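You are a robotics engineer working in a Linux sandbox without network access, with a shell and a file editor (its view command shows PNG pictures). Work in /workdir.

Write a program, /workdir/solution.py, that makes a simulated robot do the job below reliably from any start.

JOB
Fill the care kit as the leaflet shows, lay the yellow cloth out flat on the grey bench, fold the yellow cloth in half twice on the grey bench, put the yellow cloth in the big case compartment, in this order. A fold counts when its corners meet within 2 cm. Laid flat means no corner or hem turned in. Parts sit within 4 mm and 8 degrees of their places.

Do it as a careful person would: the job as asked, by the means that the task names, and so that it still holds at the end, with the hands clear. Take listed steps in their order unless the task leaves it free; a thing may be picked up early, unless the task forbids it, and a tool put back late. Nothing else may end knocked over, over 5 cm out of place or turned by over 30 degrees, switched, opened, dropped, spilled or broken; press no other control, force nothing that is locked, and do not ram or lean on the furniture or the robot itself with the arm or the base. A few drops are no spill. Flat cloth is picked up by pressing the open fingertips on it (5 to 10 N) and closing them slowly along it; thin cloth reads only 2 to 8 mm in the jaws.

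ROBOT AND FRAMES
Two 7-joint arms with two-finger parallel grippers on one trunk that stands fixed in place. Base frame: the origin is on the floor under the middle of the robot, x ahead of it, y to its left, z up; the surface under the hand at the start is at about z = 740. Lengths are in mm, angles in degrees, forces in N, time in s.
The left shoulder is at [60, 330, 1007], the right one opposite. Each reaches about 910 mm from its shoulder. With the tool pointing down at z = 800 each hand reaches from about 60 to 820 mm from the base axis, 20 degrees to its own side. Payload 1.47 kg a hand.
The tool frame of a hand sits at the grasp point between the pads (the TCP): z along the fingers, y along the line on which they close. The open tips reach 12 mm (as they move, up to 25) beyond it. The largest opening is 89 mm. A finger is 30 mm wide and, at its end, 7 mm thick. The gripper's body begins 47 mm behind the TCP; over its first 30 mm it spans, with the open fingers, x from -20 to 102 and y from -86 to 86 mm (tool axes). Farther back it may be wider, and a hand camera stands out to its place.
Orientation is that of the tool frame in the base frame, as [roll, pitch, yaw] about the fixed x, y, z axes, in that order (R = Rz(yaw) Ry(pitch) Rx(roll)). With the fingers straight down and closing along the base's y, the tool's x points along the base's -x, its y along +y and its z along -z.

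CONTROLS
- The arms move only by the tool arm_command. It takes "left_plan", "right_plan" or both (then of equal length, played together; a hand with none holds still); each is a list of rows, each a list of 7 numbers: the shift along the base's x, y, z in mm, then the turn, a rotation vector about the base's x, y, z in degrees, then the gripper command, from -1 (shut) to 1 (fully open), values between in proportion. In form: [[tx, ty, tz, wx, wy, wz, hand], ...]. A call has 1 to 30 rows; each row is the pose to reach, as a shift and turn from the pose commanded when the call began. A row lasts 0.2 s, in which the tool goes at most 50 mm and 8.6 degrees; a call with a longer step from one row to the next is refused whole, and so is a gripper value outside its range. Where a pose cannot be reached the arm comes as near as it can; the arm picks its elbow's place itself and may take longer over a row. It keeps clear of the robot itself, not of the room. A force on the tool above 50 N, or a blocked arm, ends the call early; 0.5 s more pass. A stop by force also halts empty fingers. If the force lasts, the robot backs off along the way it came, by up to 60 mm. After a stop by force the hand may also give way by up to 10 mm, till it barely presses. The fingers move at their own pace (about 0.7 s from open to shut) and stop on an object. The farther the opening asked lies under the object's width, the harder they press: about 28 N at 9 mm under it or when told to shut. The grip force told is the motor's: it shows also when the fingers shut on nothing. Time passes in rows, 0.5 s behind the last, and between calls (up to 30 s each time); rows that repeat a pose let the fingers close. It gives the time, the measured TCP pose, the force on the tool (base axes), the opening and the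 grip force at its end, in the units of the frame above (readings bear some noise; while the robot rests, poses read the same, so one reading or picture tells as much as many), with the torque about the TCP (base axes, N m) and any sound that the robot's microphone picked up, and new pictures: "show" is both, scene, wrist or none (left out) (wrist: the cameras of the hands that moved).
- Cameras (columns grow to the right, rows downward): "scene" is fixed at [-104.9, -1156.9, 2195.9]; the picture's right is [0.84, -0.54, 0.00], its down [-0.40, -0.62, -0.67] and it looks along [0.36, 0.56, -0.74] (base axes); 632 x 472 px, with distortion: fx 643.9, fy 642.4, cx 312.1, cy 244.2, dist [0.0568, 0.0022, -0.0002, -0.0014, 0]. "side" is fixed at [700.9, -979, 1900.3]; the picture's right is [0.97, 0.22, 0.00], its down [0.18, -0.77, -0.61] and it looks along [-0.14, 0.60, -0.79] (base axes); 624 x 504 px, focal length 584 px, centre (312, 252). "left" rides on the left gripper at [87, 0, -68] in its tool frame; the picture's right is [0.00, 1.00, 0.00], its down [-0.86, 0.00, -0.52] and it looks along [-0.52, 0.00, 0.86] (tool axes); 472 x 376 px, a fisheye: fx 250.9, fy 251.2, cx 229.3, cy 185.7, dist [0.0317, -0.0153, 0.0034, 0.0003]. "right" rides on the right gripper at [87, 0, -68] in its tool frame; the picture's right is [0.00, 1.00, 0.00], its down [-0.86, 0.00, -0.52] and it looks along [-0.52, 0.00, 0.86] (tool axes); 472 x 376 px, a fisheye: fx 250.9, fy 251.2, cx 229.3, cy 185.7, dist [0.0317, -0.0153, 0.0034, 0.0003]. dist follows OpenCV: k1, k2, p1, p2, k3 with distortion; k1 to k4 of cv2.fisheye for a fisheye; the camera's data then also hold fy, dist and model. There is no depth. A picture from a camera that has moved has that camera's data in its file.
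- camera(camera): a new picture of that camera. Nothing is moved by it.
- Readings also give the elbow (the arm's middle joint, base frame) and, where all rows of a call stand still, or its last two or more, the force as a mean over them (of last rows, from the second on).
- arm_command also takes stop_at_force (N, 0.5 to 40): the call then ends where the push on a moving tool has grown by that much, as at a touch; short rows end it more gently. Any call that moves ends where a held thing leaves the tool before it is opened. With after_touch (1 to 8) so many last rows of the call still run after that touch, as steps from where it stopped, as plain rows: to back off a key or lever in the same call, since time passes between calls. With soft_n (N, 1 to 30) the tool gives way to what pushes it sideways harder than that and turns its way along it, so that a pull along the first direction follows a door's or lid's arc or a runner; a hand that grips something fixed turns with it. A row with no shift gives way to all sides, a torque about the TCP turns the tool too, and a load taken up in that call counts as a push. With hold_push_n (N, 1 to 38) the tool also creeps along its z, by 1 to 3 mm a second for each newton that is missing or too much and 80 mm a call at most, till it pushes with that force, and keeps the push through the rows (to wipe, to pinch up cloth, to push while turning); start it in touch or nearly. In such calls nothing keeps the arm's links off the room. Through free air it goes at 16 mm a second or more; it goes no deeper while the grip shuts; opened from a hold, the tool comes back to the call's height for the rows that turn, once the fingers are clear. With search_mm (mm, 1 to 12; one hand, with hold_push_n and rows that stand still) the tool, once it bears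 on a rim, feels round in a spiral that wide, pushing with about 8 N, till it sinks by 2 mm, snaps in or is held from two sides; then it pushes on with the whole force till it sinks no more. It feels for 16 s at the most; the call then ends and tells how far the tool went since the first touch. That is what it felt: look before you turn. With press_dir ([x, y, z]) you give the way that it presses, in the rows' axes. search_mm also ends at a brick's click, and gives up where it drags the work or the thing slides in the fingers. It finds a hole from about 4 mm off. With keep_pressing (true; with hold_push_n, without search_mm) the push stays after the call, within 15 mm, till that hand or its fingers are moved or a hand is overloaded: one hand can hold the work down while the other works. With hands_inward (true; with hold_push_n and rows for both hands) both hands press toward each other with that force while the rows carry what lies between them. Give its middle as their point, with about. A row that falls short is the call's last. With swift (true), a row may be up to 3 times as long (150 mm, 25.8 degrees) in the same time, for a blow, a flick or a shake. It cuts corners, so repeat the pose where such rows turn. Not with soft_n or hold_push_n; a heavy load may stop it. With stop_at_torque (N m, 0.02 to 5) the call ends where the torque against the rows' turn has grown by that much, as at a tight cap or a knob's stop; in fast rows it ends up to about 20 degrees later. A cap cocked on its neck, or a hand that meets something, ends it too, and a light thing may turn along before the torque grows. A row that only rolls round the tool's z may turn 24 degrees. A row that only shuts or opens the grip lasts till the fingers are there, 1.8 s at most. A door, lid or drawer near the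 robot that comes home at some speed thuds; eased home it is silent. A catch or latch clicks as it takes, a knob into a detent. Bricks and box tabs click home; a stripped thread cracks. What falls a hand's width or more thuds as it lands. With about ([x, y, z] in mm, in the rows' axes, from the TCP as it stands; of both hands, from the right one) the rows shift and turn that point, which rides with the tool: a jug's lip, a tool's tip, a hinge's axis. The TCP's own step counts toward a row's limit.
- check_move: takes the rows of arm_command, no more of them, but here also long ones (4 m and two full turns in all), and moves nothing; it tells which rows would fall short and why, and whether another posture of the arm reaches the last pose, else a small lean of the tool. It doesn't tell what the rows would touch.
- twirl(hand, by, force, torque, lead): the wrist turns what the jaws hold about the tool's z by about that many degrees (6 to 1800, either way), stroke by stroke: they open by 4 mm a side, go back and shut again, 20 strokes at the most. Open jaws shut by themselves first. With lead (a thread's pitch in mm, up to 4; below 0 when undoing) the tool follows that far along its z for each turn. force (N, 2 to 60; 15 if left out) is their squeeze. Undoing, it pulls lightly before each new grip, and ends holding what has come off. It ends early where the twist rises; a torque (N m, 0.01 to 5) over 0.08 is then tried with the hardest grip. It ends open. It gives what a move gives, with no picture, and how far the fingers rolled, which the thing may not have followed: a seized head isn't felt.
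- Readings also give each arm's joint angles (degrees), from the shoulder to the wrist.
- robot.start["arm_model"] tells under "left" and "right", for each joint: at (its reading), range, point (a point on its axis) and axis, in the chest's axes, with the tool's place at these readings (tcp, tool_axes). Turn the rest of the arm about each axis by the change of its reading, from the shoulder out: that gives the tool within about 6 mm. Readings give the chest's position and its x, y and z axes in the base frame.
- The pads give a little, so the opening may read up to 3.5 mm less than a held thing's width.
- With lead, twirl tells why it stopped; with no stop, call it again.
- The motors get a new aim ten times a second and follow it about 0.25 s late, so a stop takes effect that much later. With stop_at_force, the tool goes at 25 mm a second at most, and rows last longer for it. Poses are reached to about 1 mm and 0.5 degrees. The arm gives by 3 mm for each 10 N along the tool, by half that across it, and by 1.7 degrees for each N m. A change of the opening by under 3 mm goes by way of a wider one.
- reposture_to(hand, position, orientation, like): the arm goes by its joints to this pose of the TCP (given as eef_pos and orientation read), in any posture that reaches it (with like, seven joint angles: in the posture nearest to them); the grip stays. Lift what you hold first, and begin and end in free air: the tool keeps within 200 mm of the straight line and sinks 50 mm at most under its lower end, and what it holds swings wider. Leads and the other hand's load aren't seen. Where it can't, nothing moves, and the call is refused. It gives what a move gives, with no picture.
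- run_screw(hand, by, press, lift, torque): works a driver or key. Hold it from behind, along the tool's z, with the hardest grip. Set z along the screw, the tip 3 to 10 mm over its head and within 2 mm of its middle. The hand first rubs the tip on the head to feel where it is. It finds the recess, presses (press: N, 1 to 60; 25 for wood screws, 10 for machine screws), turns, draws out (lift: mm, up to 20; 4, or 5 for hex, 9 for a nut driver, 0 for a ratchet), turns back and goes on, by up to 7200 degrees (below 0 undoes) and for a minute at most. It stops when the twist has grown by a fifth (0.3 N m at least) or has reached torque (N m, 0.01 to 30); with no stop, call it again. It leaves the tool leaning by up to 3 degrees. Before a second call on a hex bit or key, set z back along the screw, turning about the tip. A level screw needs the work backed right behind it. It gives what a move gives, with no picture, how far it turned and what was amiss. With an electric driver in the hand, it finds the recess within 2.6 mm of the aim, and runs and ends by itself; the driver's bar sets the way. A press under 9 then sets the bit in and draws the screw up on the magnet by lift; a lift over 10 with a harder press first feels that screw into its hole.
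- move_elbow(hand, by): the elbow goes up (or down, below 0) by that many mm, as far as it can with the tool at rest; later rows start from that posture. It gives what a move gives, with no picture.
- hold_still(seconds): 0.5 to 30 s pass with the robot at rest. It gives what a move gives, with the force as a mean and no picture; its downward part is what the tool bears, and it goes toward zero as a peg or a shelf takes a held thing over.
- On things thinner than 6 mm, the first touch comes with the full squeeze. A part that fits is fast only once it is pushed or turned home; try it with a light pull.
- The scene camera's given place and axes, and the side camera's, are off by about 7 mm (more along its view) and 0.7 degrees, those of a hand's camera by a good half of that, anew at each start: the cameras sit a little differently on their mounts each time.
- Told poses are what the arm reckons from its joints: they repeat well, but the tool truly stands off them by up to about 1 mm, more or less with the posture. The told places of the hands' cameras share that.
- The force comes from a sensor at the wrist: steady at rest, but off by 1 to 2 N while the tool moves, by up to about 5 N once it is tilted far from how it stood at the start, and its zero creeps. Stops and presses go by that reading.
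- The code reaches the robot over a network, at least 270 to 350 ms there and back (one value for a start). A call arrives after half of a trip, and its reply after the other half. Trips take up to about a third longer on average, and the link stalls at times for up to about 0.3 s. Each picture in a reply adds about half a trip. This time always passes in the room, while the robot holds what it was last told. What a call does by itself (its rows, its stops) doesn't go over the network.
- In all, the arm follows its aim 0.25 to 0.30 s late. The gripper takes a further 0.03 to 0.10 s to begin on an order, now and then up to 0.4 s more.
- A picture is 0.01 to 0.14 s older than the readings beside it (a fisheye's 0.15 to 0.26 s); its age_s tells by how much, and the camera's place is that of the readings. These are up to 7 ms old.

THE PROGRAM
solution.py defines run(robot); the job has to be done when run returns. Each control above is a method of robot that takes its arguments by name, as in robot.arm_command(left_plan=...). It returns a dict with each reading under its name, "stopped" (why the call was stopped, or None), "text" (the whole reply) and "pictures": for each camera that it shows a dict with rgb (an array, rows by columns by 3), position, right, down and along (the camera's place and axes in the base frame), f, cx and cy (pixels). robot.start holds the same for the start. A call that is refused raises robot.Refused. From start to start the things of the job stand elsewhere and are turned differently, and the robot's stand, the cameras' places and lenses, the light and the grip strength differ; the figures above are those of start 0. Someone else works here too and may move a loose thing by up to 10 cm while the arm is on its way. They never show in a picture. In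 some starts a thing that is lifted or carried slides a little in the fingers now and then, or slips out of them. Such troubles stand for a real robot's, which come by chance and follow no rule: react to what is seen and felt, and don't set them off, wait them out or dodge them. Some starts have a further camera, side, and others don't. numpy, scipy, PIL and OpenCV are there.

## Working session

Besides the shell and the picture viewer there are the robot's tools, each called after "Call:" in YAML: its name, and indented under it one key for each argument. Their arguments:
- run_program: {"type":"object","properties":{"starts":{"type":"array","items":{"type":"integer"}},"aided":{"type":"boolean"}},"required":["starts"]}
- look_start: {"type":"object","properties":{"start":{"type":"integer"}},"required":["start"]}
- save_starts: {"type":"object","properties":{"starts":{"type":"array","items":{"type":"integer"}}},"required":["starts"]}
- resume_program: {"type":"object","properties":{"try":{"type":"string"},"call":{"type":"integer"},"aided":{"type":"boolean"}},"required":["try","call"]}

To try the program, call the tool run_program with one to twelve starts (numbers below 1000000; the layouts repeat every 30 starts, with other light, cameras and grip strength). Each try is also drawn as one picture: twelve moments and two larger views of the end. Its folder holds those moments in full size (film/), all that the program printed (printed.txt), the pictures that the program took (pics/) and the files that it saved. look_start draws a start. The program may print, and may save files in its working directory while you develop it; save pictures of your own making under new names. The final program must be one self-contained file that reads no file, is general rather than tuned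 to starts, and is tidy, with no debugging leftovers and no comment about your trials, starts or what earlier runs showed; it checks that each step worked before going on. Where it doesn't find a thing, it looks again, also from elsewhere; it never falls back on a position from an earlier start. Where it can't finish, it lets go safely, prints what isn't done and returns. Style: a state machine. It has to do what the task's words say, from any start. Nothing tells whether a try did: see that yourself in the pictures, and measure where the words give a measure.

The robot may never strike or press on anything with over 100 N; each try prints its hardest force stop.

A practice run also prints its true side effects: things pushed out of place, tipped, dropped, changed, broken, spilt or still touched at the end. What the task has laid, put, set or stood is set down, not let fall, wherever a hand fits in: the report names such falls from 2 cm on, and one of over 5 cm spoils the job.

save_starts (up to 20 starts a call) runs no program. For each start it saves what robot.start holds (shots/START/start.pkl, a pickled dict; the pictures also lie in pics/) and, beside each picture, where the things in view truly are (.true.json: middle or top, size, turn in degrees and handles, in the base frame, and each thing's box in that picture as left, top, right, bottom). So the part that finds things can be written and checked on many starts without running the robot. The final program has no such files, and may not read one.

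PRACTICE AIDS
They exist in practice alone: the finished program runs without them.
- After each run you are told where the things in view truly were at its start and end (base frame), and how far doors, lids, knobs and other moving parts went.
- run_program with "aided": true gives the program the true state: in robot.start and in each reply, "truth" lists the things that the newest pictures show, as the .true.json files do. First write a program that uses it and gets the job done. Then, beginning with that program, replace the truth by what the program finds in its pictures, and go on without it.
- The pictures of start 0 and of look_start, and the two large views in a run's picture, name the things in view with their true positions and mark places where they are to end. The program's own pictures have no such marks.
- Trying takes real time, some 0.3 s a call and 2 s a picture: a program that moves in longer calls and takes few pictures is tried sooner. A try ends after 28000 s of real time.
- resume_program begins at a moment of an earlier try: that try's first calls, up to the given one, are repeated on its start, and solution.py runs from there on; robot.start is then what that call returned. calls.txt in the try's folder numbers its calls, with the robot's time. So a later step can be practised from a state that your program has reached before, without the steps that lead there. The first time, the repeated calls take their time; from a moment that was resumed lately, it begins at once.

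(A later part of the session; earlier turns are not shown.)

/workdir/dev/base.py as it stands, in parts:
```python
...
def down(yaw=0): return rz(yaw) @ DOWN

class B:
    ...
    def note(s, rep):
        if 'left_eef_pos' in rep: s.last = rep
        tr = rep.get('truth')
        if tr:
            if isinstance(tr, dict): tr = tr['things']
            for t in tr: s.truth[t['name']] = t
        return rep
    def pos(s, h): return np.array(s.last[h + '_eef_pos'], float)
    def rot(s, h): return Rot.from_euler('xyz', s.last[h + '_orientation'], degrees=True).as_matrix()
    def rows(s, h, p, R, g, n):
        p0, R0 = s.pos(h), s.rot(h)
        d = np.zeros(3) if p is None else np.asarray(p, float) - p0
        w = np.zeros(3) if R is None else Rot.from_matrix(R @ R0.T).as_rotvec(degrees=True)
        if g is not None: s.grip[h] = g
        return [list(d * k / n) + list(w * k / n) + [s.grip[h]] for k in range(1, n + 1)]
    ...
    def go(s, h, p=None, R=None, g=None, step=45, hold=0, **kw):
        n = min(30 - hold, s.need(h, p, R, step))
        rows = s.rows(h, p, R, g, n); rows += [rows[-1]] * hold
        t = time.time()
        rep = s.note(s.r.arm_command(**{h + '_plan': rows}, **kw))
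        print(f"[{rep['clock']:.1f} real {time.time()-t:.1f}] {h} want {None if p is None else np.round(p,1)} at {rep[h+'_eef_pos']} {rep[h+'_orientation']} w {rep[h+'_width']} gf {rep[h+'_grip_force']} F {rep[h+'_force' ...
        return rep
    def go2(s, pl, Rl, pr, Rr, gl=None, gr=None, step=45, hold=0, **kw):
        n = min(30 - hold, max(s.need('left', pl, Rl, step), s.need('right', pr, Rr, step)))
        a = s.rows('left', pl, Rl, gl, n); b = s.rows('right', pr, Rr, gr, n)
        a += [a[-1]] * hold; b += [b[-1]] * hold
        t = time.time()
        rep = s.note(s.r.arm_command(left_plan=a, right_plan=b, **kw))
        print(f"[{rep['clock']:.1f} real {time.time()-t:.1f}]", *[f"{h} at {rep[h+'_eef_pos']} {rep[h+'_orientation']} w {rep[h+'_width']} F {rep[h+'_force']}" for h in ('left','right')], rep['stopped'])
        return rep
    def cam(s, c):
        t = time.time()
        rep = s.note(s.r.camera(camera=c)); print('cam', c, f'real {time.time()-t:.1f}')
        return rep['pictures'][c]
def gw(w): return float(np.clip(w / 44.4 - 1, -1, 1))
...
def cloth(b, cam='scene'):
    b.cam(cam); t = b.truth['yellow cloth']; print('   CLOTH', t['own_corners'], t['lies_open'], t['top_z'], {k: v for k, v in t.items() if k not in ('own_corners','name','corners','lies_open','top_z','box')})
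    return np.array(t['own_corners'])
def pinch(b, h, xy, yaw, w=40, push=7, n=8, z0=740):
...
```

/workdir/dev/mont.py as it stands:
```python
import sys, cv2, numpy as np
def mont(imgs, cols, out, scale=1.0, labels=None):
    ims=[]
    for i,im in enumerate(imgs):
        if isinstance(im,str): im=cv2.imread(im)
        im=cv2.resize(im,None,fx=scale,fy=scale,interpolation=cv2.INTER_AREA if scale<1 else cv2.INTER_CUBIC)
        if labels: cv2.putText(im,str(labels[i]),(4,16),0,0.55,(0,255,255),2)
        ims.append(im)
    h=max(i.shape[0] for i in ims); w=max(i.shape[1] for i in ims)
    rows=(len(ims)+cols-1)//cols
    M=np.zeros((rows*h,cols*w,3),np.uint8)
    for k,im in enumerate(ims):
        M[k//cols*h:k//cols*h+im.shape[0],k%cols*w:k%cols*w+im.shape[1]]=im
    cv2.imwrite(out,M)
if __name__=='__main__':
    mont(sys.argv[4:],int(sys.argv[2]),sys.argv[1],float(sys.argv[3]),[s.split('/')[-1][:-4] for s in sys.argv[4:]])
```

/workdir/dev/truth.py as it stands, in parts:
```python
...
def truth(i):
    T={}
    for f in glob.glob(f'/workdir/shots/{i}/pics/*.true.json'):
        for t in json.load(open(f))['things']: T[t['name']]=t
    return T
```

Call:
run_program:
  starts: [6,5]
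  aided: true

```text
start 6: the program ran to its end; ended at 26 s after 14 calls; force stops 0; side effects: care cloth is still touched; picture: runs/004_start6/film.png
truly, at the start (base frame, mm): wax tin middle [528.0, -167.0, 765.0], turned 108.0 degrees; round sponge middle [522.0, -251.0, 767.0], turned -178.0 degrees; oil bottle middle [486.0, -462.0, 790.0], turned 59.0 degrees; grease tub middle [581.0, -248.0, 770.0], turned 63.0 degrees; paint bottle middle [591.0, -313.0, 777.0], turned -32.0 degrees; saddle brush middle [577.0, -424.0, 768.0], turned -14.0 degrees; yellow cloth middle [458.0, 273.0, 758.0], its own corners [[339.0, 258.0, 741.0], [446.0, 262.0, 741.0], [582.0, 349.0, 741.0], [474.0, 198.0, 741.0]], 24% lying open; grey bench top [585.0, -150.0, 740.0], turned -90.0 degrees; big case compartment top [343.0, -287.0, 757.0], turned -90.0 degrees; care kit work board middle [415.0, -350.0, 746.0], turned -90.0 degrees; care kit case middle [343.0, -350.0, 767.0], turned -90.0 degrees
truly, at the end (base frame, mm): wax tin middle [528.0, -167.0, 765.0], turned 108.0 degrees; round sponge middle [522.0, -251.0, 767.0], turned -178.0 degrees; oil bottle middle [486.0, -462.0, 790.0], turned 59.0 degrees; grease tub middle [581.0, -248.0, 770.0], turned 63.0 degrees; paint bottle middle [591.0, -313.0, 777.0], turned -32.0 degrees; saddle brush middle [577.0, -424.0, 768.0], turned -14.0 degrees; yellow cloth middle [424.0, 196.0, 1024.0], its own corners [[434.0, 174.0, 828.0], [458.0, 263.0, 972.0], [473.0, 200.0, 1215.0], [435.0, 237.0, 930.0]], 11% lying open; grey bench top [585.0, -150.0, 740.0], turned -90.0 degrees; big case compartment top [343.0, -287.0, 757.0], turned -90.0 degrees; care kit work board middle [415.0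, -350.0, 746.0], turned -90.0 degrees; care kit case middle [343.0, -350.0, 767.0], turned -90.0 degrees; care kit leaflet middle [774.0, -333.0, 873.0], turned -95.0 degrees
4.9] w 39.5 gf 0.0 F [0.3, -0.5, 0.4] None
[4.7 real 1.2] left want [564.  331.  772.4] at [563.9, 330.7, 773.0] [-180.0, 0.2, -135.0] w 39.5 gf 0.1 F [0.7, 0.4, 0.5] None
[6.9 real 4.4] left want [564.  331.  758.4] at [563.8, 330.8, 766.0] [-179.9, 0.3, -135.0] w 39.9 gf 0.2 F [0.4, 0.0, 1.4] stopped in row 6 (left hand): the force on the tool changed by as much as was asked; the commanded pose now lies on the row's line, as far along as the tool got
pinch 12.1 21.8 [565.6, 330.2, 766.4] 2.1 [0.5, -0.1, 6.5] None
[13.7 real 9.4] left want [565.6 330.2 806.4] at [563.5, 331.5, 802.3] [-179.8, 0.4, -135.3] w 2.1 gf 28.0 F [0.4, -0.2, 0.3] None
[16.4 real 17.6] left want [ 450  250 1000] at [450.3, 249.5, 999.7] [179.7, -0.2, -179.8] w 2.1 gf 27.6 F [-0.2, -0.4, 0.1] None
cam side real 3.4
   CLOTH [[328.0, 254.0, 741.0], [454.0, 272.0, 744.0], [473.0, 250.0, 985.0], [479.0, 246.0, 741.0]] 0.15 988.0 {'centre': [402.0, 248.0, 820.0]}
[20.3 real 14.5] left want [ 450  200 1230] at [449.0, 200.0, 1230.1] [180.0, 0.2, 179.8] w 2.1 gf 27.5 F [0.5, -0.4, -0.1] None
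cam side real 3.1
   CLOTH [[434.0, 170.0, 829.0], [453.0, 263.0, 972.0], [472.0, 200.0, 1215.0], [431.0, 234.0, 929.0]] 0.11 1218.0 {'centre': [422.0, 194.0, 1024.0]}
cam scene real 3.2
cam left real 3.2
[25.5 real 15.6] right want [ 450 -150 1000] at [433.0, -174.1, 1026.6] [170.4, 38.4, -117.4] w 88.9 gf 0.1 F [-0.7, 0.0, -0.1] None
clock: 25.5
left_eef_pos: [449.7, 200.1, 1230.1]
left_orientation: [180.0, 0.2, 179.9]
left_force: [0.3, -0.3, -0.1]
left_wrist_torque: [0.04, 0.04, 0.02]
left_width: 2.1
left_grip_force: 27.7
left_joint angles: [20.0, -4.6, -1.4, 77.8, -0.2, 106.7, -161.6]
left_elbow: [87.8, 320.8, 1303.0]
right_eef_pos: [433.0, -174.1, 1026.6]
right_orientation: [170.4, 38.4, -117.4]
right_force: [-0.7, 0.0, -0.1]
right_wrist_torque: [-0.01, -0.04, -0.09]
right_width: 88.9
right_grip_force: 0.1
right_joint angles: [116.8, -115.6, -48.7, 135.8, -72.9, 97.4, -175.3]
right_elbow: [221.1, -560.9, 912.1]
right hand out of reach, approached as far as the arm can: row 11 (row 11: joint 2, 7 at its end (1 is at the shoulder); short by 15.0 mm and 9.0 degrees)
right joints allow a turn about the tool's z of: [360.0, 0.0]
chest position: [-0.0, -0.0, 1007.0]
chest axes: [[1.0, 0.0001, 0.0], [-0.0001, 1.0, 0.0], [0.0, 0.0, 1.0]]
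cam right real 3.5
   CLOTH [[433.0, 174.0, 828.0], [459.0, 262.0, 972.0], [473.0, 200.0, 1215.0], [434.0, 236.0, 929.0]] 0.11 1218.0 {'centre': [423.0, 196.0, 1024.0]}

start 5: the program ran to its end; ended at 31 s after 14 calls; force stops 0; side effects: care cloth is still touched; picture: runs/004_start5/film.png
truly, at the start (base frame, mm): wax tin middle [540.0, -28.0, 753.0], turned -110.0 degrees; round sponge middle [612.0, -126.0, 762.0], turned 171.0 degrees; oil bottle middle [548.0, -485.0, 778.0], turned 65.0 degrees; grease tub middle [508.0, -368.0, 770.0], turned -171.0 degrees; paint bottle middle [474.0, -457.0, 765.0], turned 141.0 degrees; saddle brush middle [532.0, -237.0, 768.0], turned 177.0 degrees; yellow cloth middle [500.0, 364.0, 757.0], its own corners [[380.0, 367.0, 741.0], [478.0, 355.0, 741.0], [642.0, 427.0, 741.0], [497.0, 283.0, 740.0]], 27% lying open; grey bench top [585.0, -50.0, 740.0], turned -90.0 degrees; big case compartment top [343.0, -187.0, 757.0], turned -90.0 degrees; care kit work board middle [415.0, -250.0, 746.0], turned -90.0 degrees; care kit case middle [343.0, -250.0, 767.0], turned -90.0 degrees; care kit leaflet middle [769.0, -227.0, 873.0], turned -86.0 degrees
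truly, at the end (base frame, mm): wax tin middle [540.0, -28.0, 753.0], turned -110.0 degrees; round sponge middle [612.0, -126.0, 762.0], turned 171.0 degrees; oil bottle middle [548.0, -485.0, 778.0], turned 65.0 degrees; grease tub middle [508.0, -368.0, 770.0], turned -171.0 degrees; paint bottle middle [474.0, -457.0, 765.0], turned 141.0 degrees; saddle brush middle [532.0, -237.0, 768.0], turned 177.0 degrees; yellow cloth middle [412.0, 198.0, 1021.0], its own corners [[394.0, 259.0, 821.0], [449.0, 197.0, 960.0], [474.0, 200.0, 1215.0], [440.0, 183.0, 936.0]], 11% lying open; grey bench top [585.0, -50.0, 740.0], turned -90.0 degrees; big case compartment top [343.0, -187.0, 757.0], turned -90.0 degrees; care kit work board middle [415.0, -250.0, 746.0], turned -90.0 degrees; care kit case middle [343.0, -250.0, 767.0], turned -90.0 degrees; care kit leaflet middle [769.0, -227.0, 873.0], turned -86.0 degrees
, 0.1, -134.9] w 40.3 gf 0.1 F [0.1, -0.1, 0.1] None
[5.8 real 2.4] left want [624.  409.  772.4] at [624.3, 409.8, 771.7] [-179.7, -0.1, -135.0] w 40.3 gf 0.0 F [0.0, 0.0, -0.1] None
[7.6 real 4.9] left want [624.  409.  758.4] at [624.3, 409.7, 765.3] [-179.8, -0.2, -135.0] w 40.3 gf 0.2 F [-0.2, 0.1, 0.8] stopped in row 5 (left hand): the force on the tool changed by as much as was asked; the commanded pose now lies on the row's line, as far along as the tool got
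pinch 17.1 37.9 [625.8, 410.6, 765.9] 2.2 [-0.3, -0.1, 7.1] None
[18.5 real 8.2] left want [625.8 410.6 805.9] at [623.1, 410.1, 801.2] [-179.9, 0.0, -135.3] w 2.2 gf 27.7 F [0.0, 0.0, 0.1] None
[21.6 real 17.9] left want [ 450  250 1000] at [450.5, 250.0, 1000.2] [-180.0, -0.1, -179.7] w 2.2 gf 27.9 F [0.1, 0.0, 0.1] None
cam side real 1.9
   CLOTH [[380.0, 370.0, 741.0], [449.0, 260.0, 741.0], [475.0, 250.0, 985.0], [454.0, 236.0, 741.0]] 0.2 986.0 {'centre': [397.0, 281.0, 818.0]}
[25.4 real 12.6] left want [ 450  200 1230] at [449.4, 199.5, 1230.0] [-179.9, 0.1, 179.9] w 2.2 gf 27.6 F [0.0, 0.1, 0.0] None
cam side real 2.9
   CLOTH [[393.0, 258.0, 821.0], [449.0, 200.0, 960.0], [474.0, 199.0, 1215.0], [438.0, 184.0, 936.0]] 0.11 1215.0 {'centre': [411.0, 198.0, 1021.0]}
cam scene real 2.8
cam left real 3.1
[30.7 real 15.3] right want [ 450 -150 1000] at [445.4, -150.8, 1004.0] [170.2, 38.5, -117.6] w 88.9 gf 0.1 F [-0.2, 0.1, -0.3] None
clock: 30.7
left_eef_pos: [449.4, 199.9, 1230.0]
left_orientation: [-179.9, 0.1, 179.9]
left_force: [-0.2, 0.1, 0.0]
left_wrist_torque: [-0.01, -0.04, 0.03]
left_width: 2.2
left_grip_force: 27.7
left_joint angles: [36.0, -4.8, -16.0, 77.8, -1.4, 106.7, -160.4]
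left_elbow: [89.0, 327.0, 1302.9]
right_eef_pos: [445.4, -150.8, 1004.0]
right_orientation: [170.2, 38.5, -117.6]
right_force: [-0.2, 0.1, -0.3]
right_wrist_torque: [0.03, 0.0, 0.0]
right_width: 88.9
right_grip_force: 0.1
right_joint angles: [117.4, -115.7, -54.0, 136.2, -77.2, 93.8, -175.5]
right_elbow: [225.1, -557.0, 907.8]
right hand out of reach, approached as far as the arm can: row 11 (row 11: joint 2, 7 at its end (1 is at the shoulder); short by 3.0 mm and 9.0 degrees)
right joints allow a turn about the tool's z of: [360.0, 0.0]
chest position: [0.1, 0.2, 1007.0]
chest axes: [[1.0, 0.0, 0.0], [0.0, 1.0, 0.0], [0.0, 0.0, 1.0]]
cam right real 2.8
   CLOTH [[394.0, 259.0, 821.0], [449.0, 198.0, 960.0], [474.0, 200.0, 1215.0], [440.0, 183.0, 936.0]] 0.11 1215.0 {'centre': [412.0, 198.0, 1021.0]}
```

```bash
cd /workdir; ls runs/004_start6/pics/*.png; python3 dev/mont.py v/a.png 4 1.0 $(ls runs/004_start6/pics/*.png | grep -v /000_)
```

```text
runs/004_start6/pics/000_left.png
runs/004_start6/pics/000_right.png
runs/004_start6/pics/000_scene.png
runs/004_start6/pics/000_side.png
runs/004_start6/pics/001_left.png
runs/004_start6/pics/006_left.png
runs/004_start6/pics/008_left.png
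runs/004_start6/pics/010_side.png
runs/004_start6/pics/013_side.png
runs/004_start6/pics/014_scene.png
runs/004_start6/pics/015_left.png
runs/004_start6/pics/016_right.png
runs/004_start6/pics/017_right.png
```

View /workdir/v/a.png

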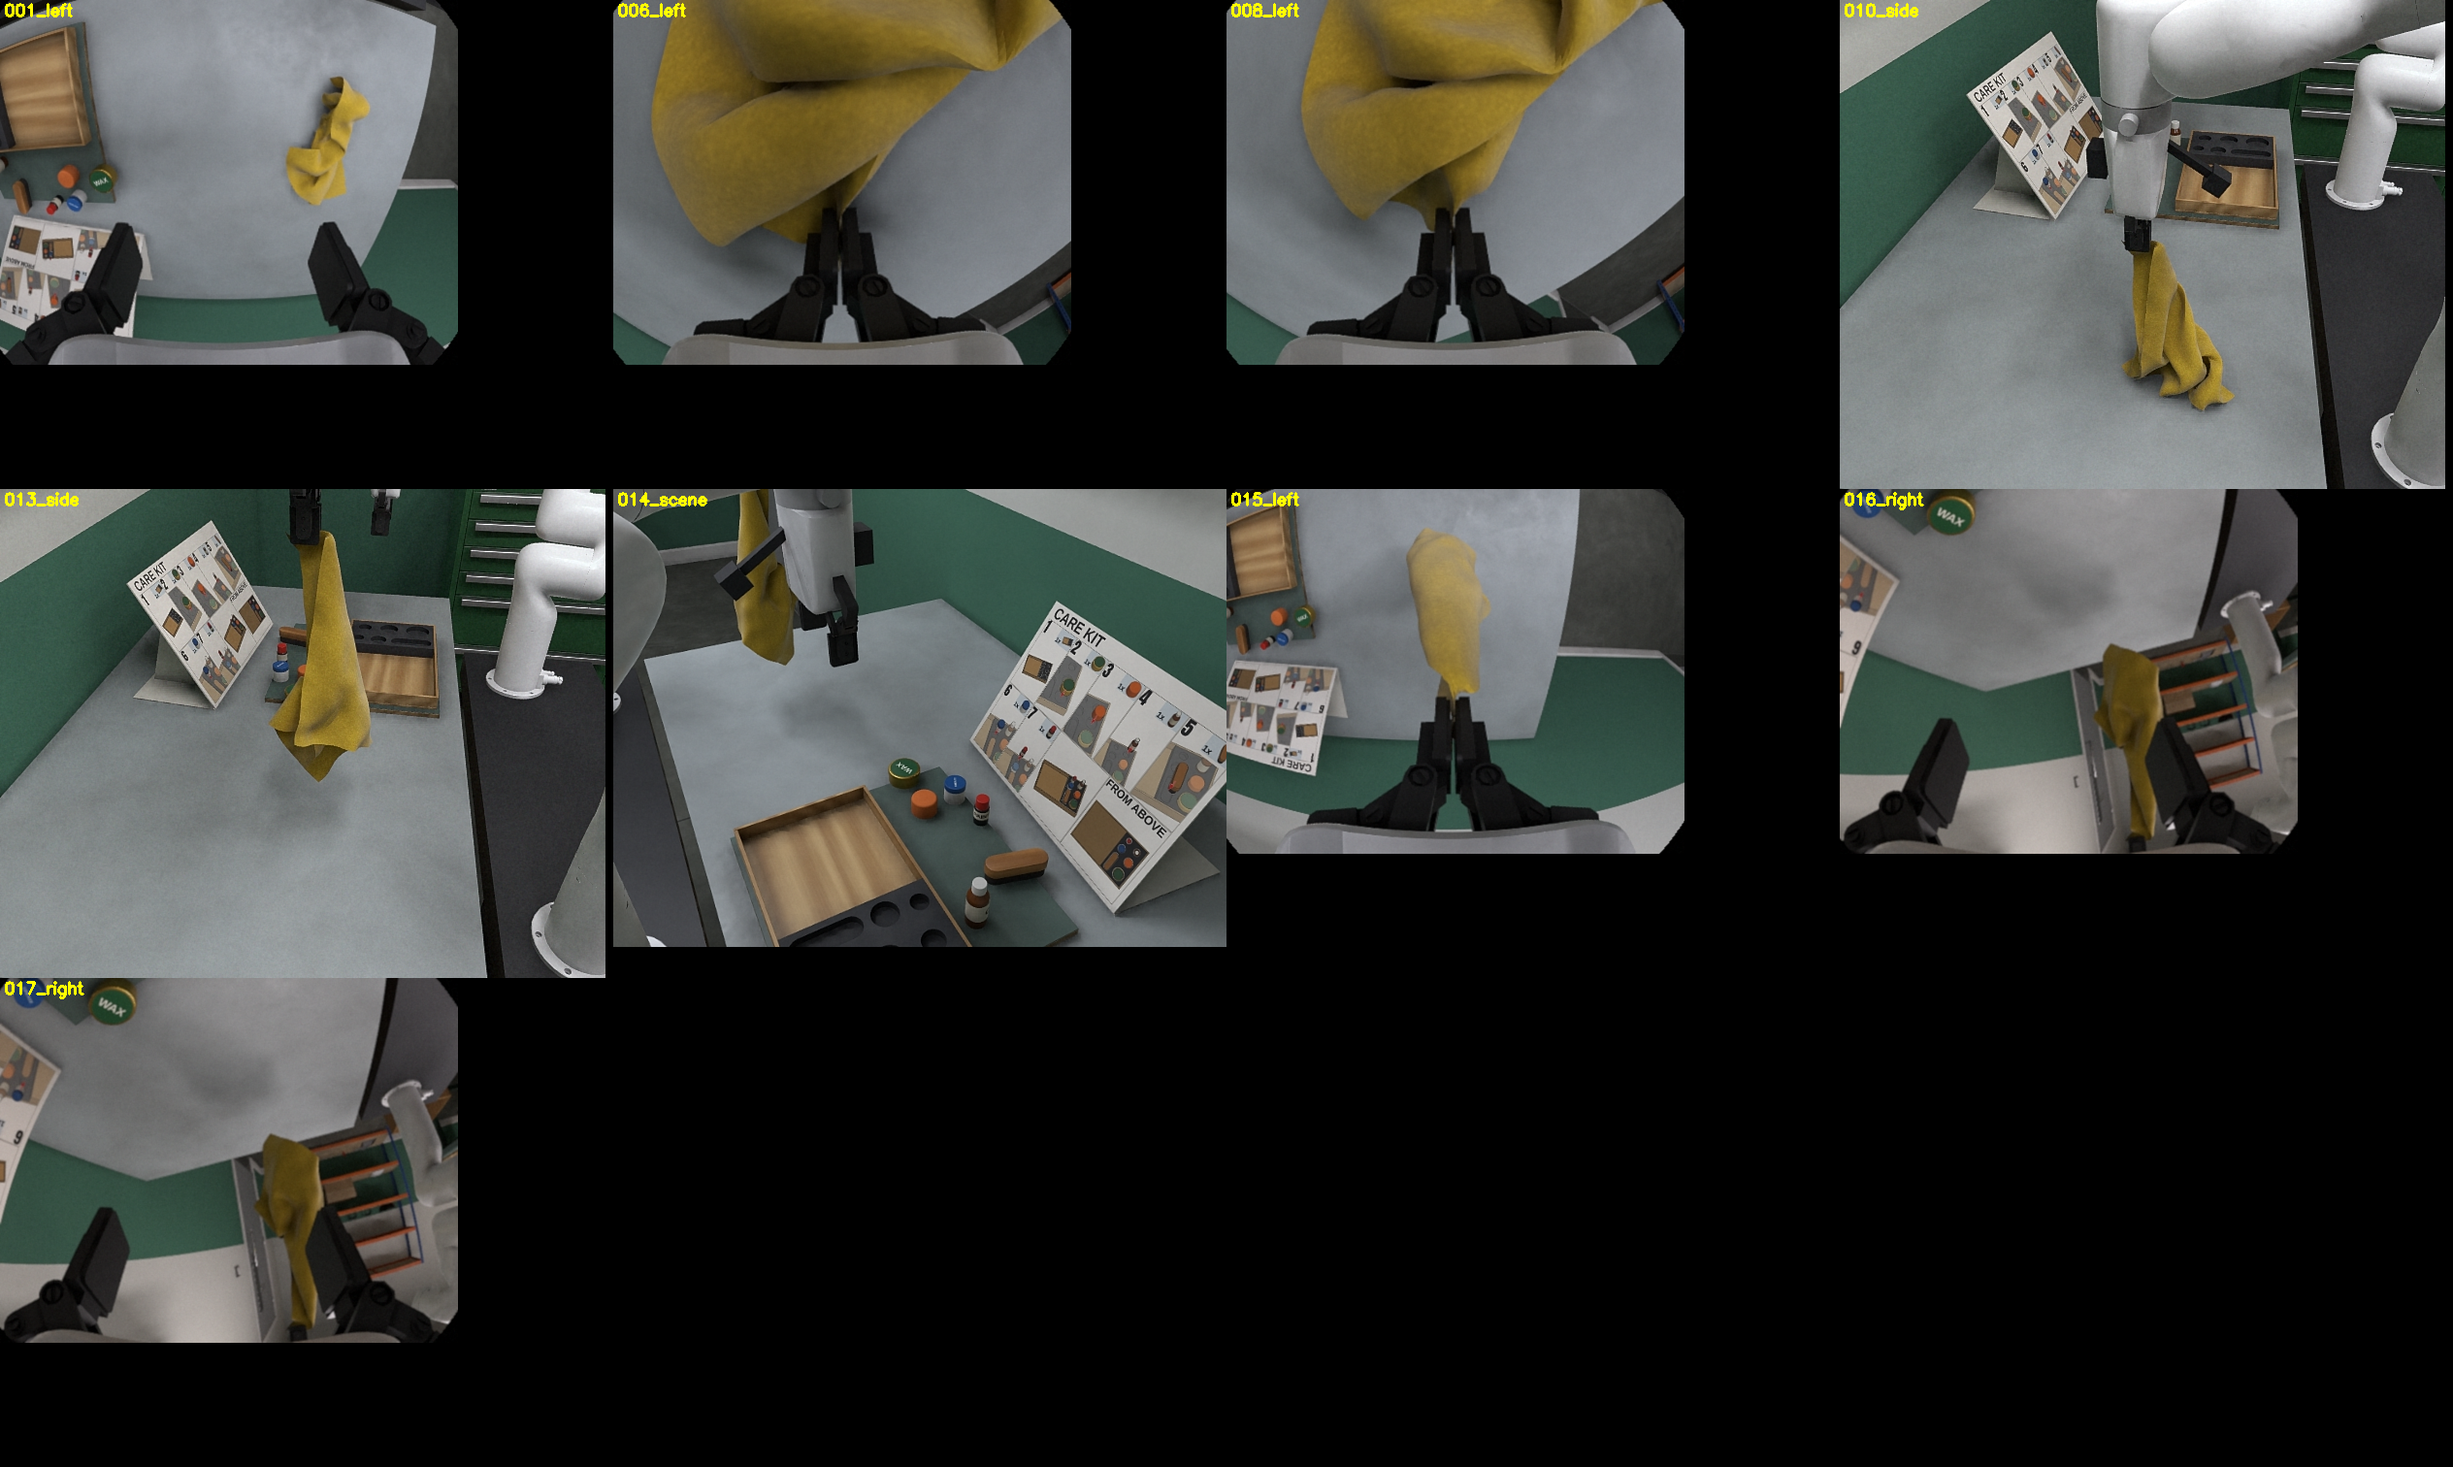

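View /workdir/runs/004_start5/film.png

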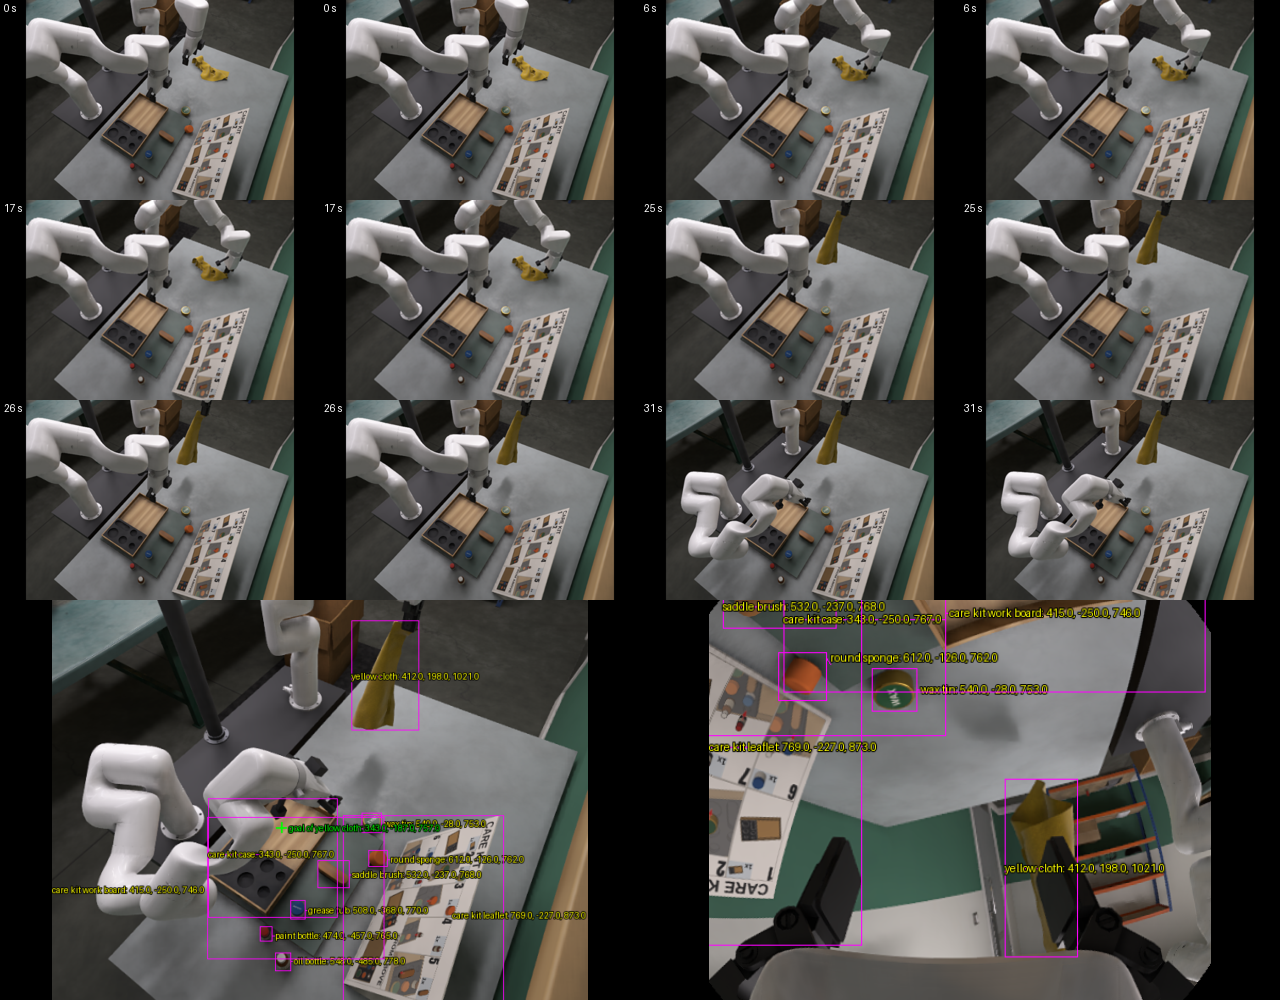

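```bash
cd /workdir; cat > dev/camu.py <<'E'
import numpy as np, cv2, json
def load(png):
    c=json.load(open(png[:-4]+'.json')); c['rgb']=cv2.imread(png)[:,:,::-1].copy(); return c
def project(c,P):
    P=np.asarray(P,float)-np.asarray(c['position'])
    x,y,z=P@np.asarray(c['right']),P@np.asarray(c['down']),P@np.asarray(c['along'])
    d=c.get('dist',[0]*5)
    if c.get('model')=='fisheye':
        r=np.hypot(x,y)+1e-9; t=np.arctan2(r,z); t2=t*t
        s=t*(1+t2*(d[0]+t2*(d[1]+t2*(d[2]+t2*d[3]))))/r; u,v=x*s,y*s
    else:
        a,b=x/z,y/z; r2=a*a+b*b; k=1+r2*(d[0]+r2*(d[1]+r2*d[4]))
        u=a*k+2*d[2]*a*b+d[3]*(r2+2*a*a); v=b*k+d[2]*(r2+2*b*b)+2*d[3]*a*b
    return np.stack([c['cx']+c['f']*u,c['cy']+c.get('fy',c['f'])*v],-1)
def top(c,ctr,half,z,res=1.0):
    n=int(2*half/res); g=(np.arange(n)-(n-1)/2)*res
    X=ctr[0]-g[:,None]+0*g[None,:]; Y=ctr[1]-g[None,:]+0*g[:,None]
    uv=project(c,np.stack([X,Y,0*X+z],-1)).astype(np.float32)
    im=cv2.remap(c['rgb'],uv[...,0],uv[...,1],cv2.INTER_CUBIC)
    return im[:,:,::-1].copy(), (lambda p:(int(round((ctr[1]-p[1])/res+(n-1)/2)),int(round((ctr[0]-p[0])/res+(n-1)/2))))
E
python3 - <<'E'
import sys; sys.path.insert(0,'/workdir/dev')
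from camu import *; from mont import mont; from truth import truth
ims=[]
for i in range(30):
    c=load(f'/workdir/shots/{i}/pics/000_left.png'); t=truth(i)['yellow cloth']
    im,px=top(c,np.array(t['centre'][:2])+[10,20],165,742,1.05)
    for k,p in enumerate(t['own_corners']):
        cv2.circle(im,px(p),3,(0,0,255),-1); cv2.putText(im,str(k),(px(p)[0]+5,px(p)[1]),0,0.5,(255,0,0),2)
    ims.append(im)
mont(ims,6,'/workdir/v/a.png',1.0,list(range(30)))
E
```

```text
(no output)
```

View /workdir/v/a.png

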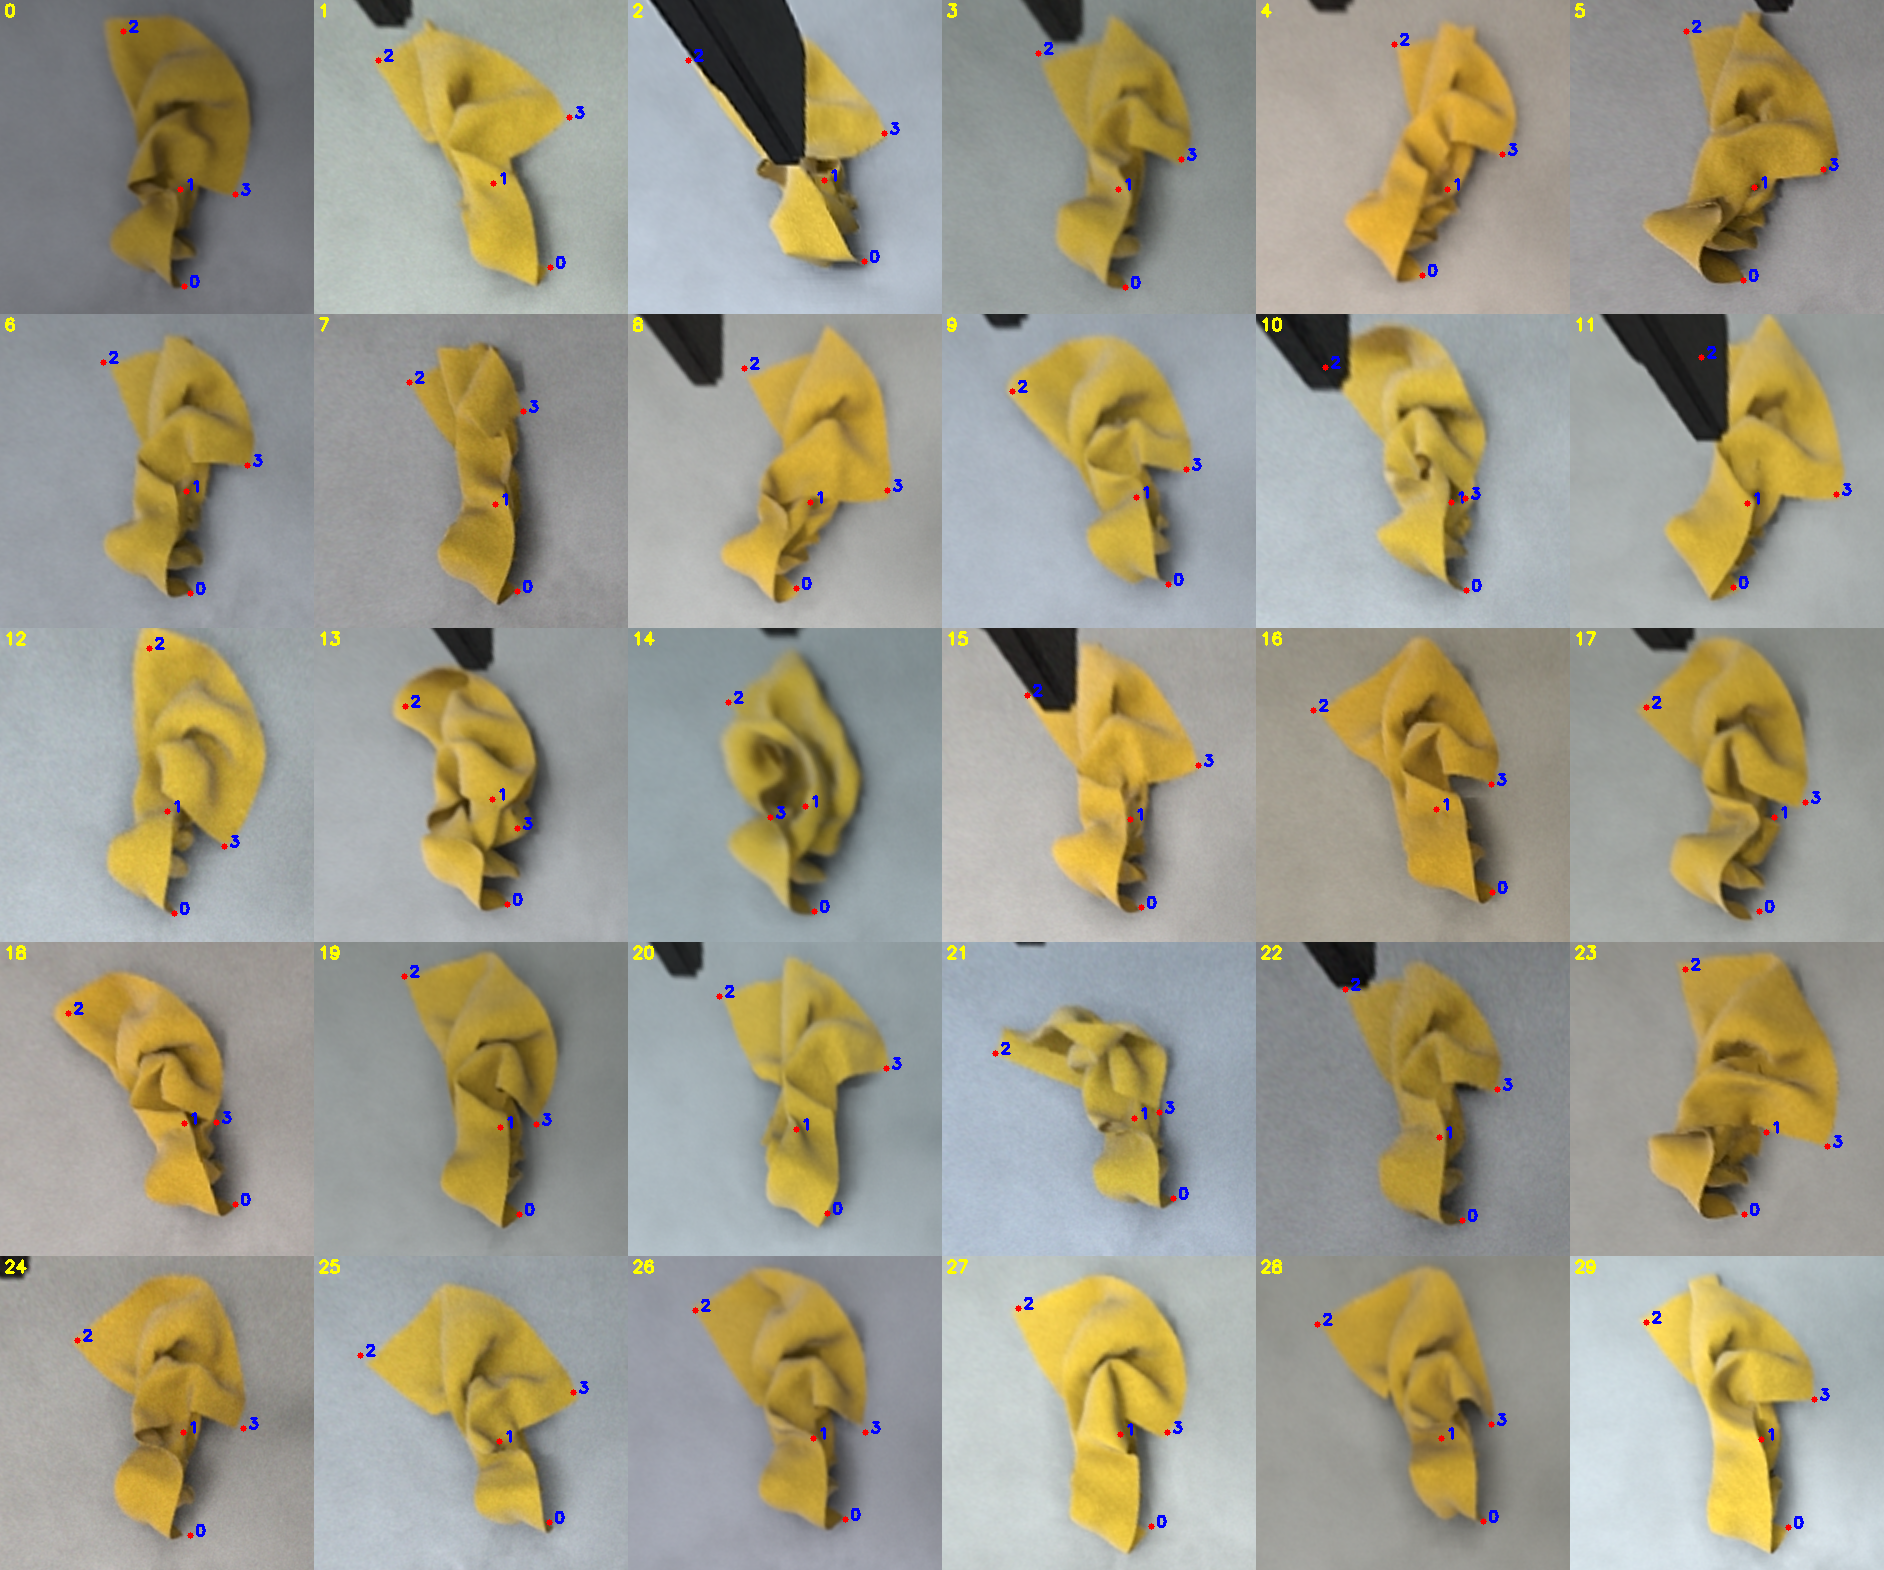

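```bash
cd /workdir; python3 - <<'E'
import pickle
ids={}
for i in range(30):
    s=pickle.load(open(f'/workdir/shots/{i}/start.pkl','rb')); ids[i]=s['left_eef_pos']
open('/workdir/dev/base.py','a').write(f"\nIDS={ids}\ndef which(robot): return min(IDS,key=lambda i: np.linalg.norm(np.subtract(IDS[i],robot.start['left_eef_pos'])))\n")
E
cat >> dev/base.py <<'E'
def path(b, way, step=40, hold=0, **kw):
    """way: list of {hand: (pos, yaw or None)}; yaw as a change is interpolated"""
    hands = list(way[0]); cur = {h: (b.pos(h), b.rot(h)) for h in hands}; rows = {h: [] for h in hands}
    for wp in way:
        n = 1
        for h in hands:
            p, R = wp[h]; R = cur[h][1] if R is None else R
            n = max(n, int(np.ceil(np.linalg.norm(p - cur[h][0]) / wp.get('step', step))), int(np.ceil(np.degrees(Rot.from_matrix(R @ cur[h][1].T).magnitude()) / 8)))
        for h in hands:
            p, R = wp[h]; R = cur[h][1] if R is None else R; p = np.asarray(p, float)
            w = Rot.from_matrix(R @ cur[h][1].T).as_rotvec()
            for k in range(1, n + 1):
                Rk = Rot.from_rotvec(w * k / n).as_matrix() @ cur[h][1]
                rows[h].append(list(cur[h][0] + (p - cur[h][0]) * k / n - b.pos(h)) + list(Rot.from_matrix(Rk @ b.rot(h).T).as_rotvec(degrees=True)) + [b.grip[h]])
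            cur[h] = (p, R)
    for h in hands: rows[h] += [rows[h][-1]] * hold
    t = time.time()
    rep = b.note(b.r.arm_command(**{h + '_plan': rows[h] for h in hands}, **kw))
    print(f"[{rep['clock']:.1f} real {time.time()-t:.1f}]", *[f"{h} at {rep[h+'_eef_pos']} {rep[h+'_orientation']} w {rep[h+'_width']} F {rep[h+'_force']}" for h in hands], rep['stopped'])
    return rep
def A(*a): return np.array(a, float)
def quiet_end():
    print('\n' * 2 + '.' * 3000)
E
cat > dev/e3.py <<'E'
def run(robot):
    b = B(robot); me = which(robot); print('start', me)
    diag = me in (6, 13, 27)
    cx, cy = b.truth['care kit case']['centre'][:2]
    Y = cy + 440; X = cx + 80
    c = np.array(b.truth['yellow cloth']['own_corners'])
    d = c[2][:2] - np.array(b.truth['yellow cloth']['centre'][:2]); d /= np.linalg.norm(d)
    pinch(b, 'left', c[2][:2] - 22 * d, np.degrees(np.arctan2(d[1], d[0])), n=4)
    if diag:
        path(b, [{'left': (b.pos('left') + [0, 0, 150], None)}, {'left': (A(X, Y - 170, 1190), down(90))}], step=45, hold=2)
        path(b, [{'left': (A(X, Y - 170, 1140), None)}, {'left': (A(X, Y + 200, 800), None)}, {'left': (A(X, Y + 240, 790), None)}], step=35)
        b.go('right', [X + 60, Y - 100, 1000], down(0), show='wrist')
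        c = cloth(b, 'side')
        pinch(b, 'right', c[0][:2] + [0, 22], -90, n=4)
        half, yl, yr = 150, 90, -90
    else:
        path(b, [{'left': (b.pos('left') + [0, 0, 20], None)}], step=45)
        sh = A(X, Y - 60, 0) - c[3]; sh[2] = 0
        c = cloth(b, 'side')
        b.go('right', [X + 60, Y - 100, 1000], down(0))
        d = c[3][:2] - np.array(b.truth['yellow cloth']['centre'][:2]); d /= np.linalg.norm(d)
        pinch(b, 'right', c[3][:2] - 22 * d, np.degrees(np.arctan2(d[1], d[0])), n=4)
        half, yl, yr = 100, 45, -45
    path(b, [{'left': (b.pos('left') + [0, 0, 100], None), 'right': (b.pos('right') + [0, 0, 100], None)},
             {'left': (A(X - 60, Y + half, 1120), down(yl)), 'right': (A(X - 60, Y - half, 1120), down(yr))}], step=45)
    cloth(b, 'side')
    rep = path(b, [{'left': (A(X - 60, Y + half + 70, 1120), None), 'right': (A(X - 60, Y - half - 70, 1120), None)}], step=5, stop_at_force=2.5)
    rep = b.note(robot.hold_still(seconds=0.5)); print(rep['left_force'], rep['right_force'], 'dist', b.pos('left') - b.pos('right'))
    cloth(b, 'side'); b.cam('scene')
    half = (b.pos('left') - b.pos('right'))[1] / 2 - 2
    L = 210 if diag else 290
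    def both(x, z, **k): return {'left': (A(x, Y + half, z), None), 'right': (A(x, Y - half, z), None), **k}
    x0 = X - 130
    path(b, [both(x0, 765 + L + 10), both(x0 + L + 20, 790), both(x0 + L + 50, 768, step=15)], step=35)
    cloth(b, 'side')
    b.go2(None, None, None, None, gl=gw(35), gr=gw(35), hold=2)
    b.go2(b.pos('left') + [0, 0, 60], None, b.pos('right') + [0, 0, 60], None, step=20)
    b.go2([X + 130, Y + 150, 1050], down(0), [X, Y - 300, 1050], down(0), gl=1, gr=1, show='wrist')
    cloth(b, 'side')
    print(robot.check_move(right_plan=[[0, 0, -200, 0, 0, 0, 1], [600, 0, -200, 0, 0, 90, 1]]))
    print(robot.check_move(right_plan=[[0, 0, -200, 0, 0, 0, 1]]))
    quiet_end()
E
cat dev/base.py dev/e3.py > solution.py
```

```text
(no output)
```

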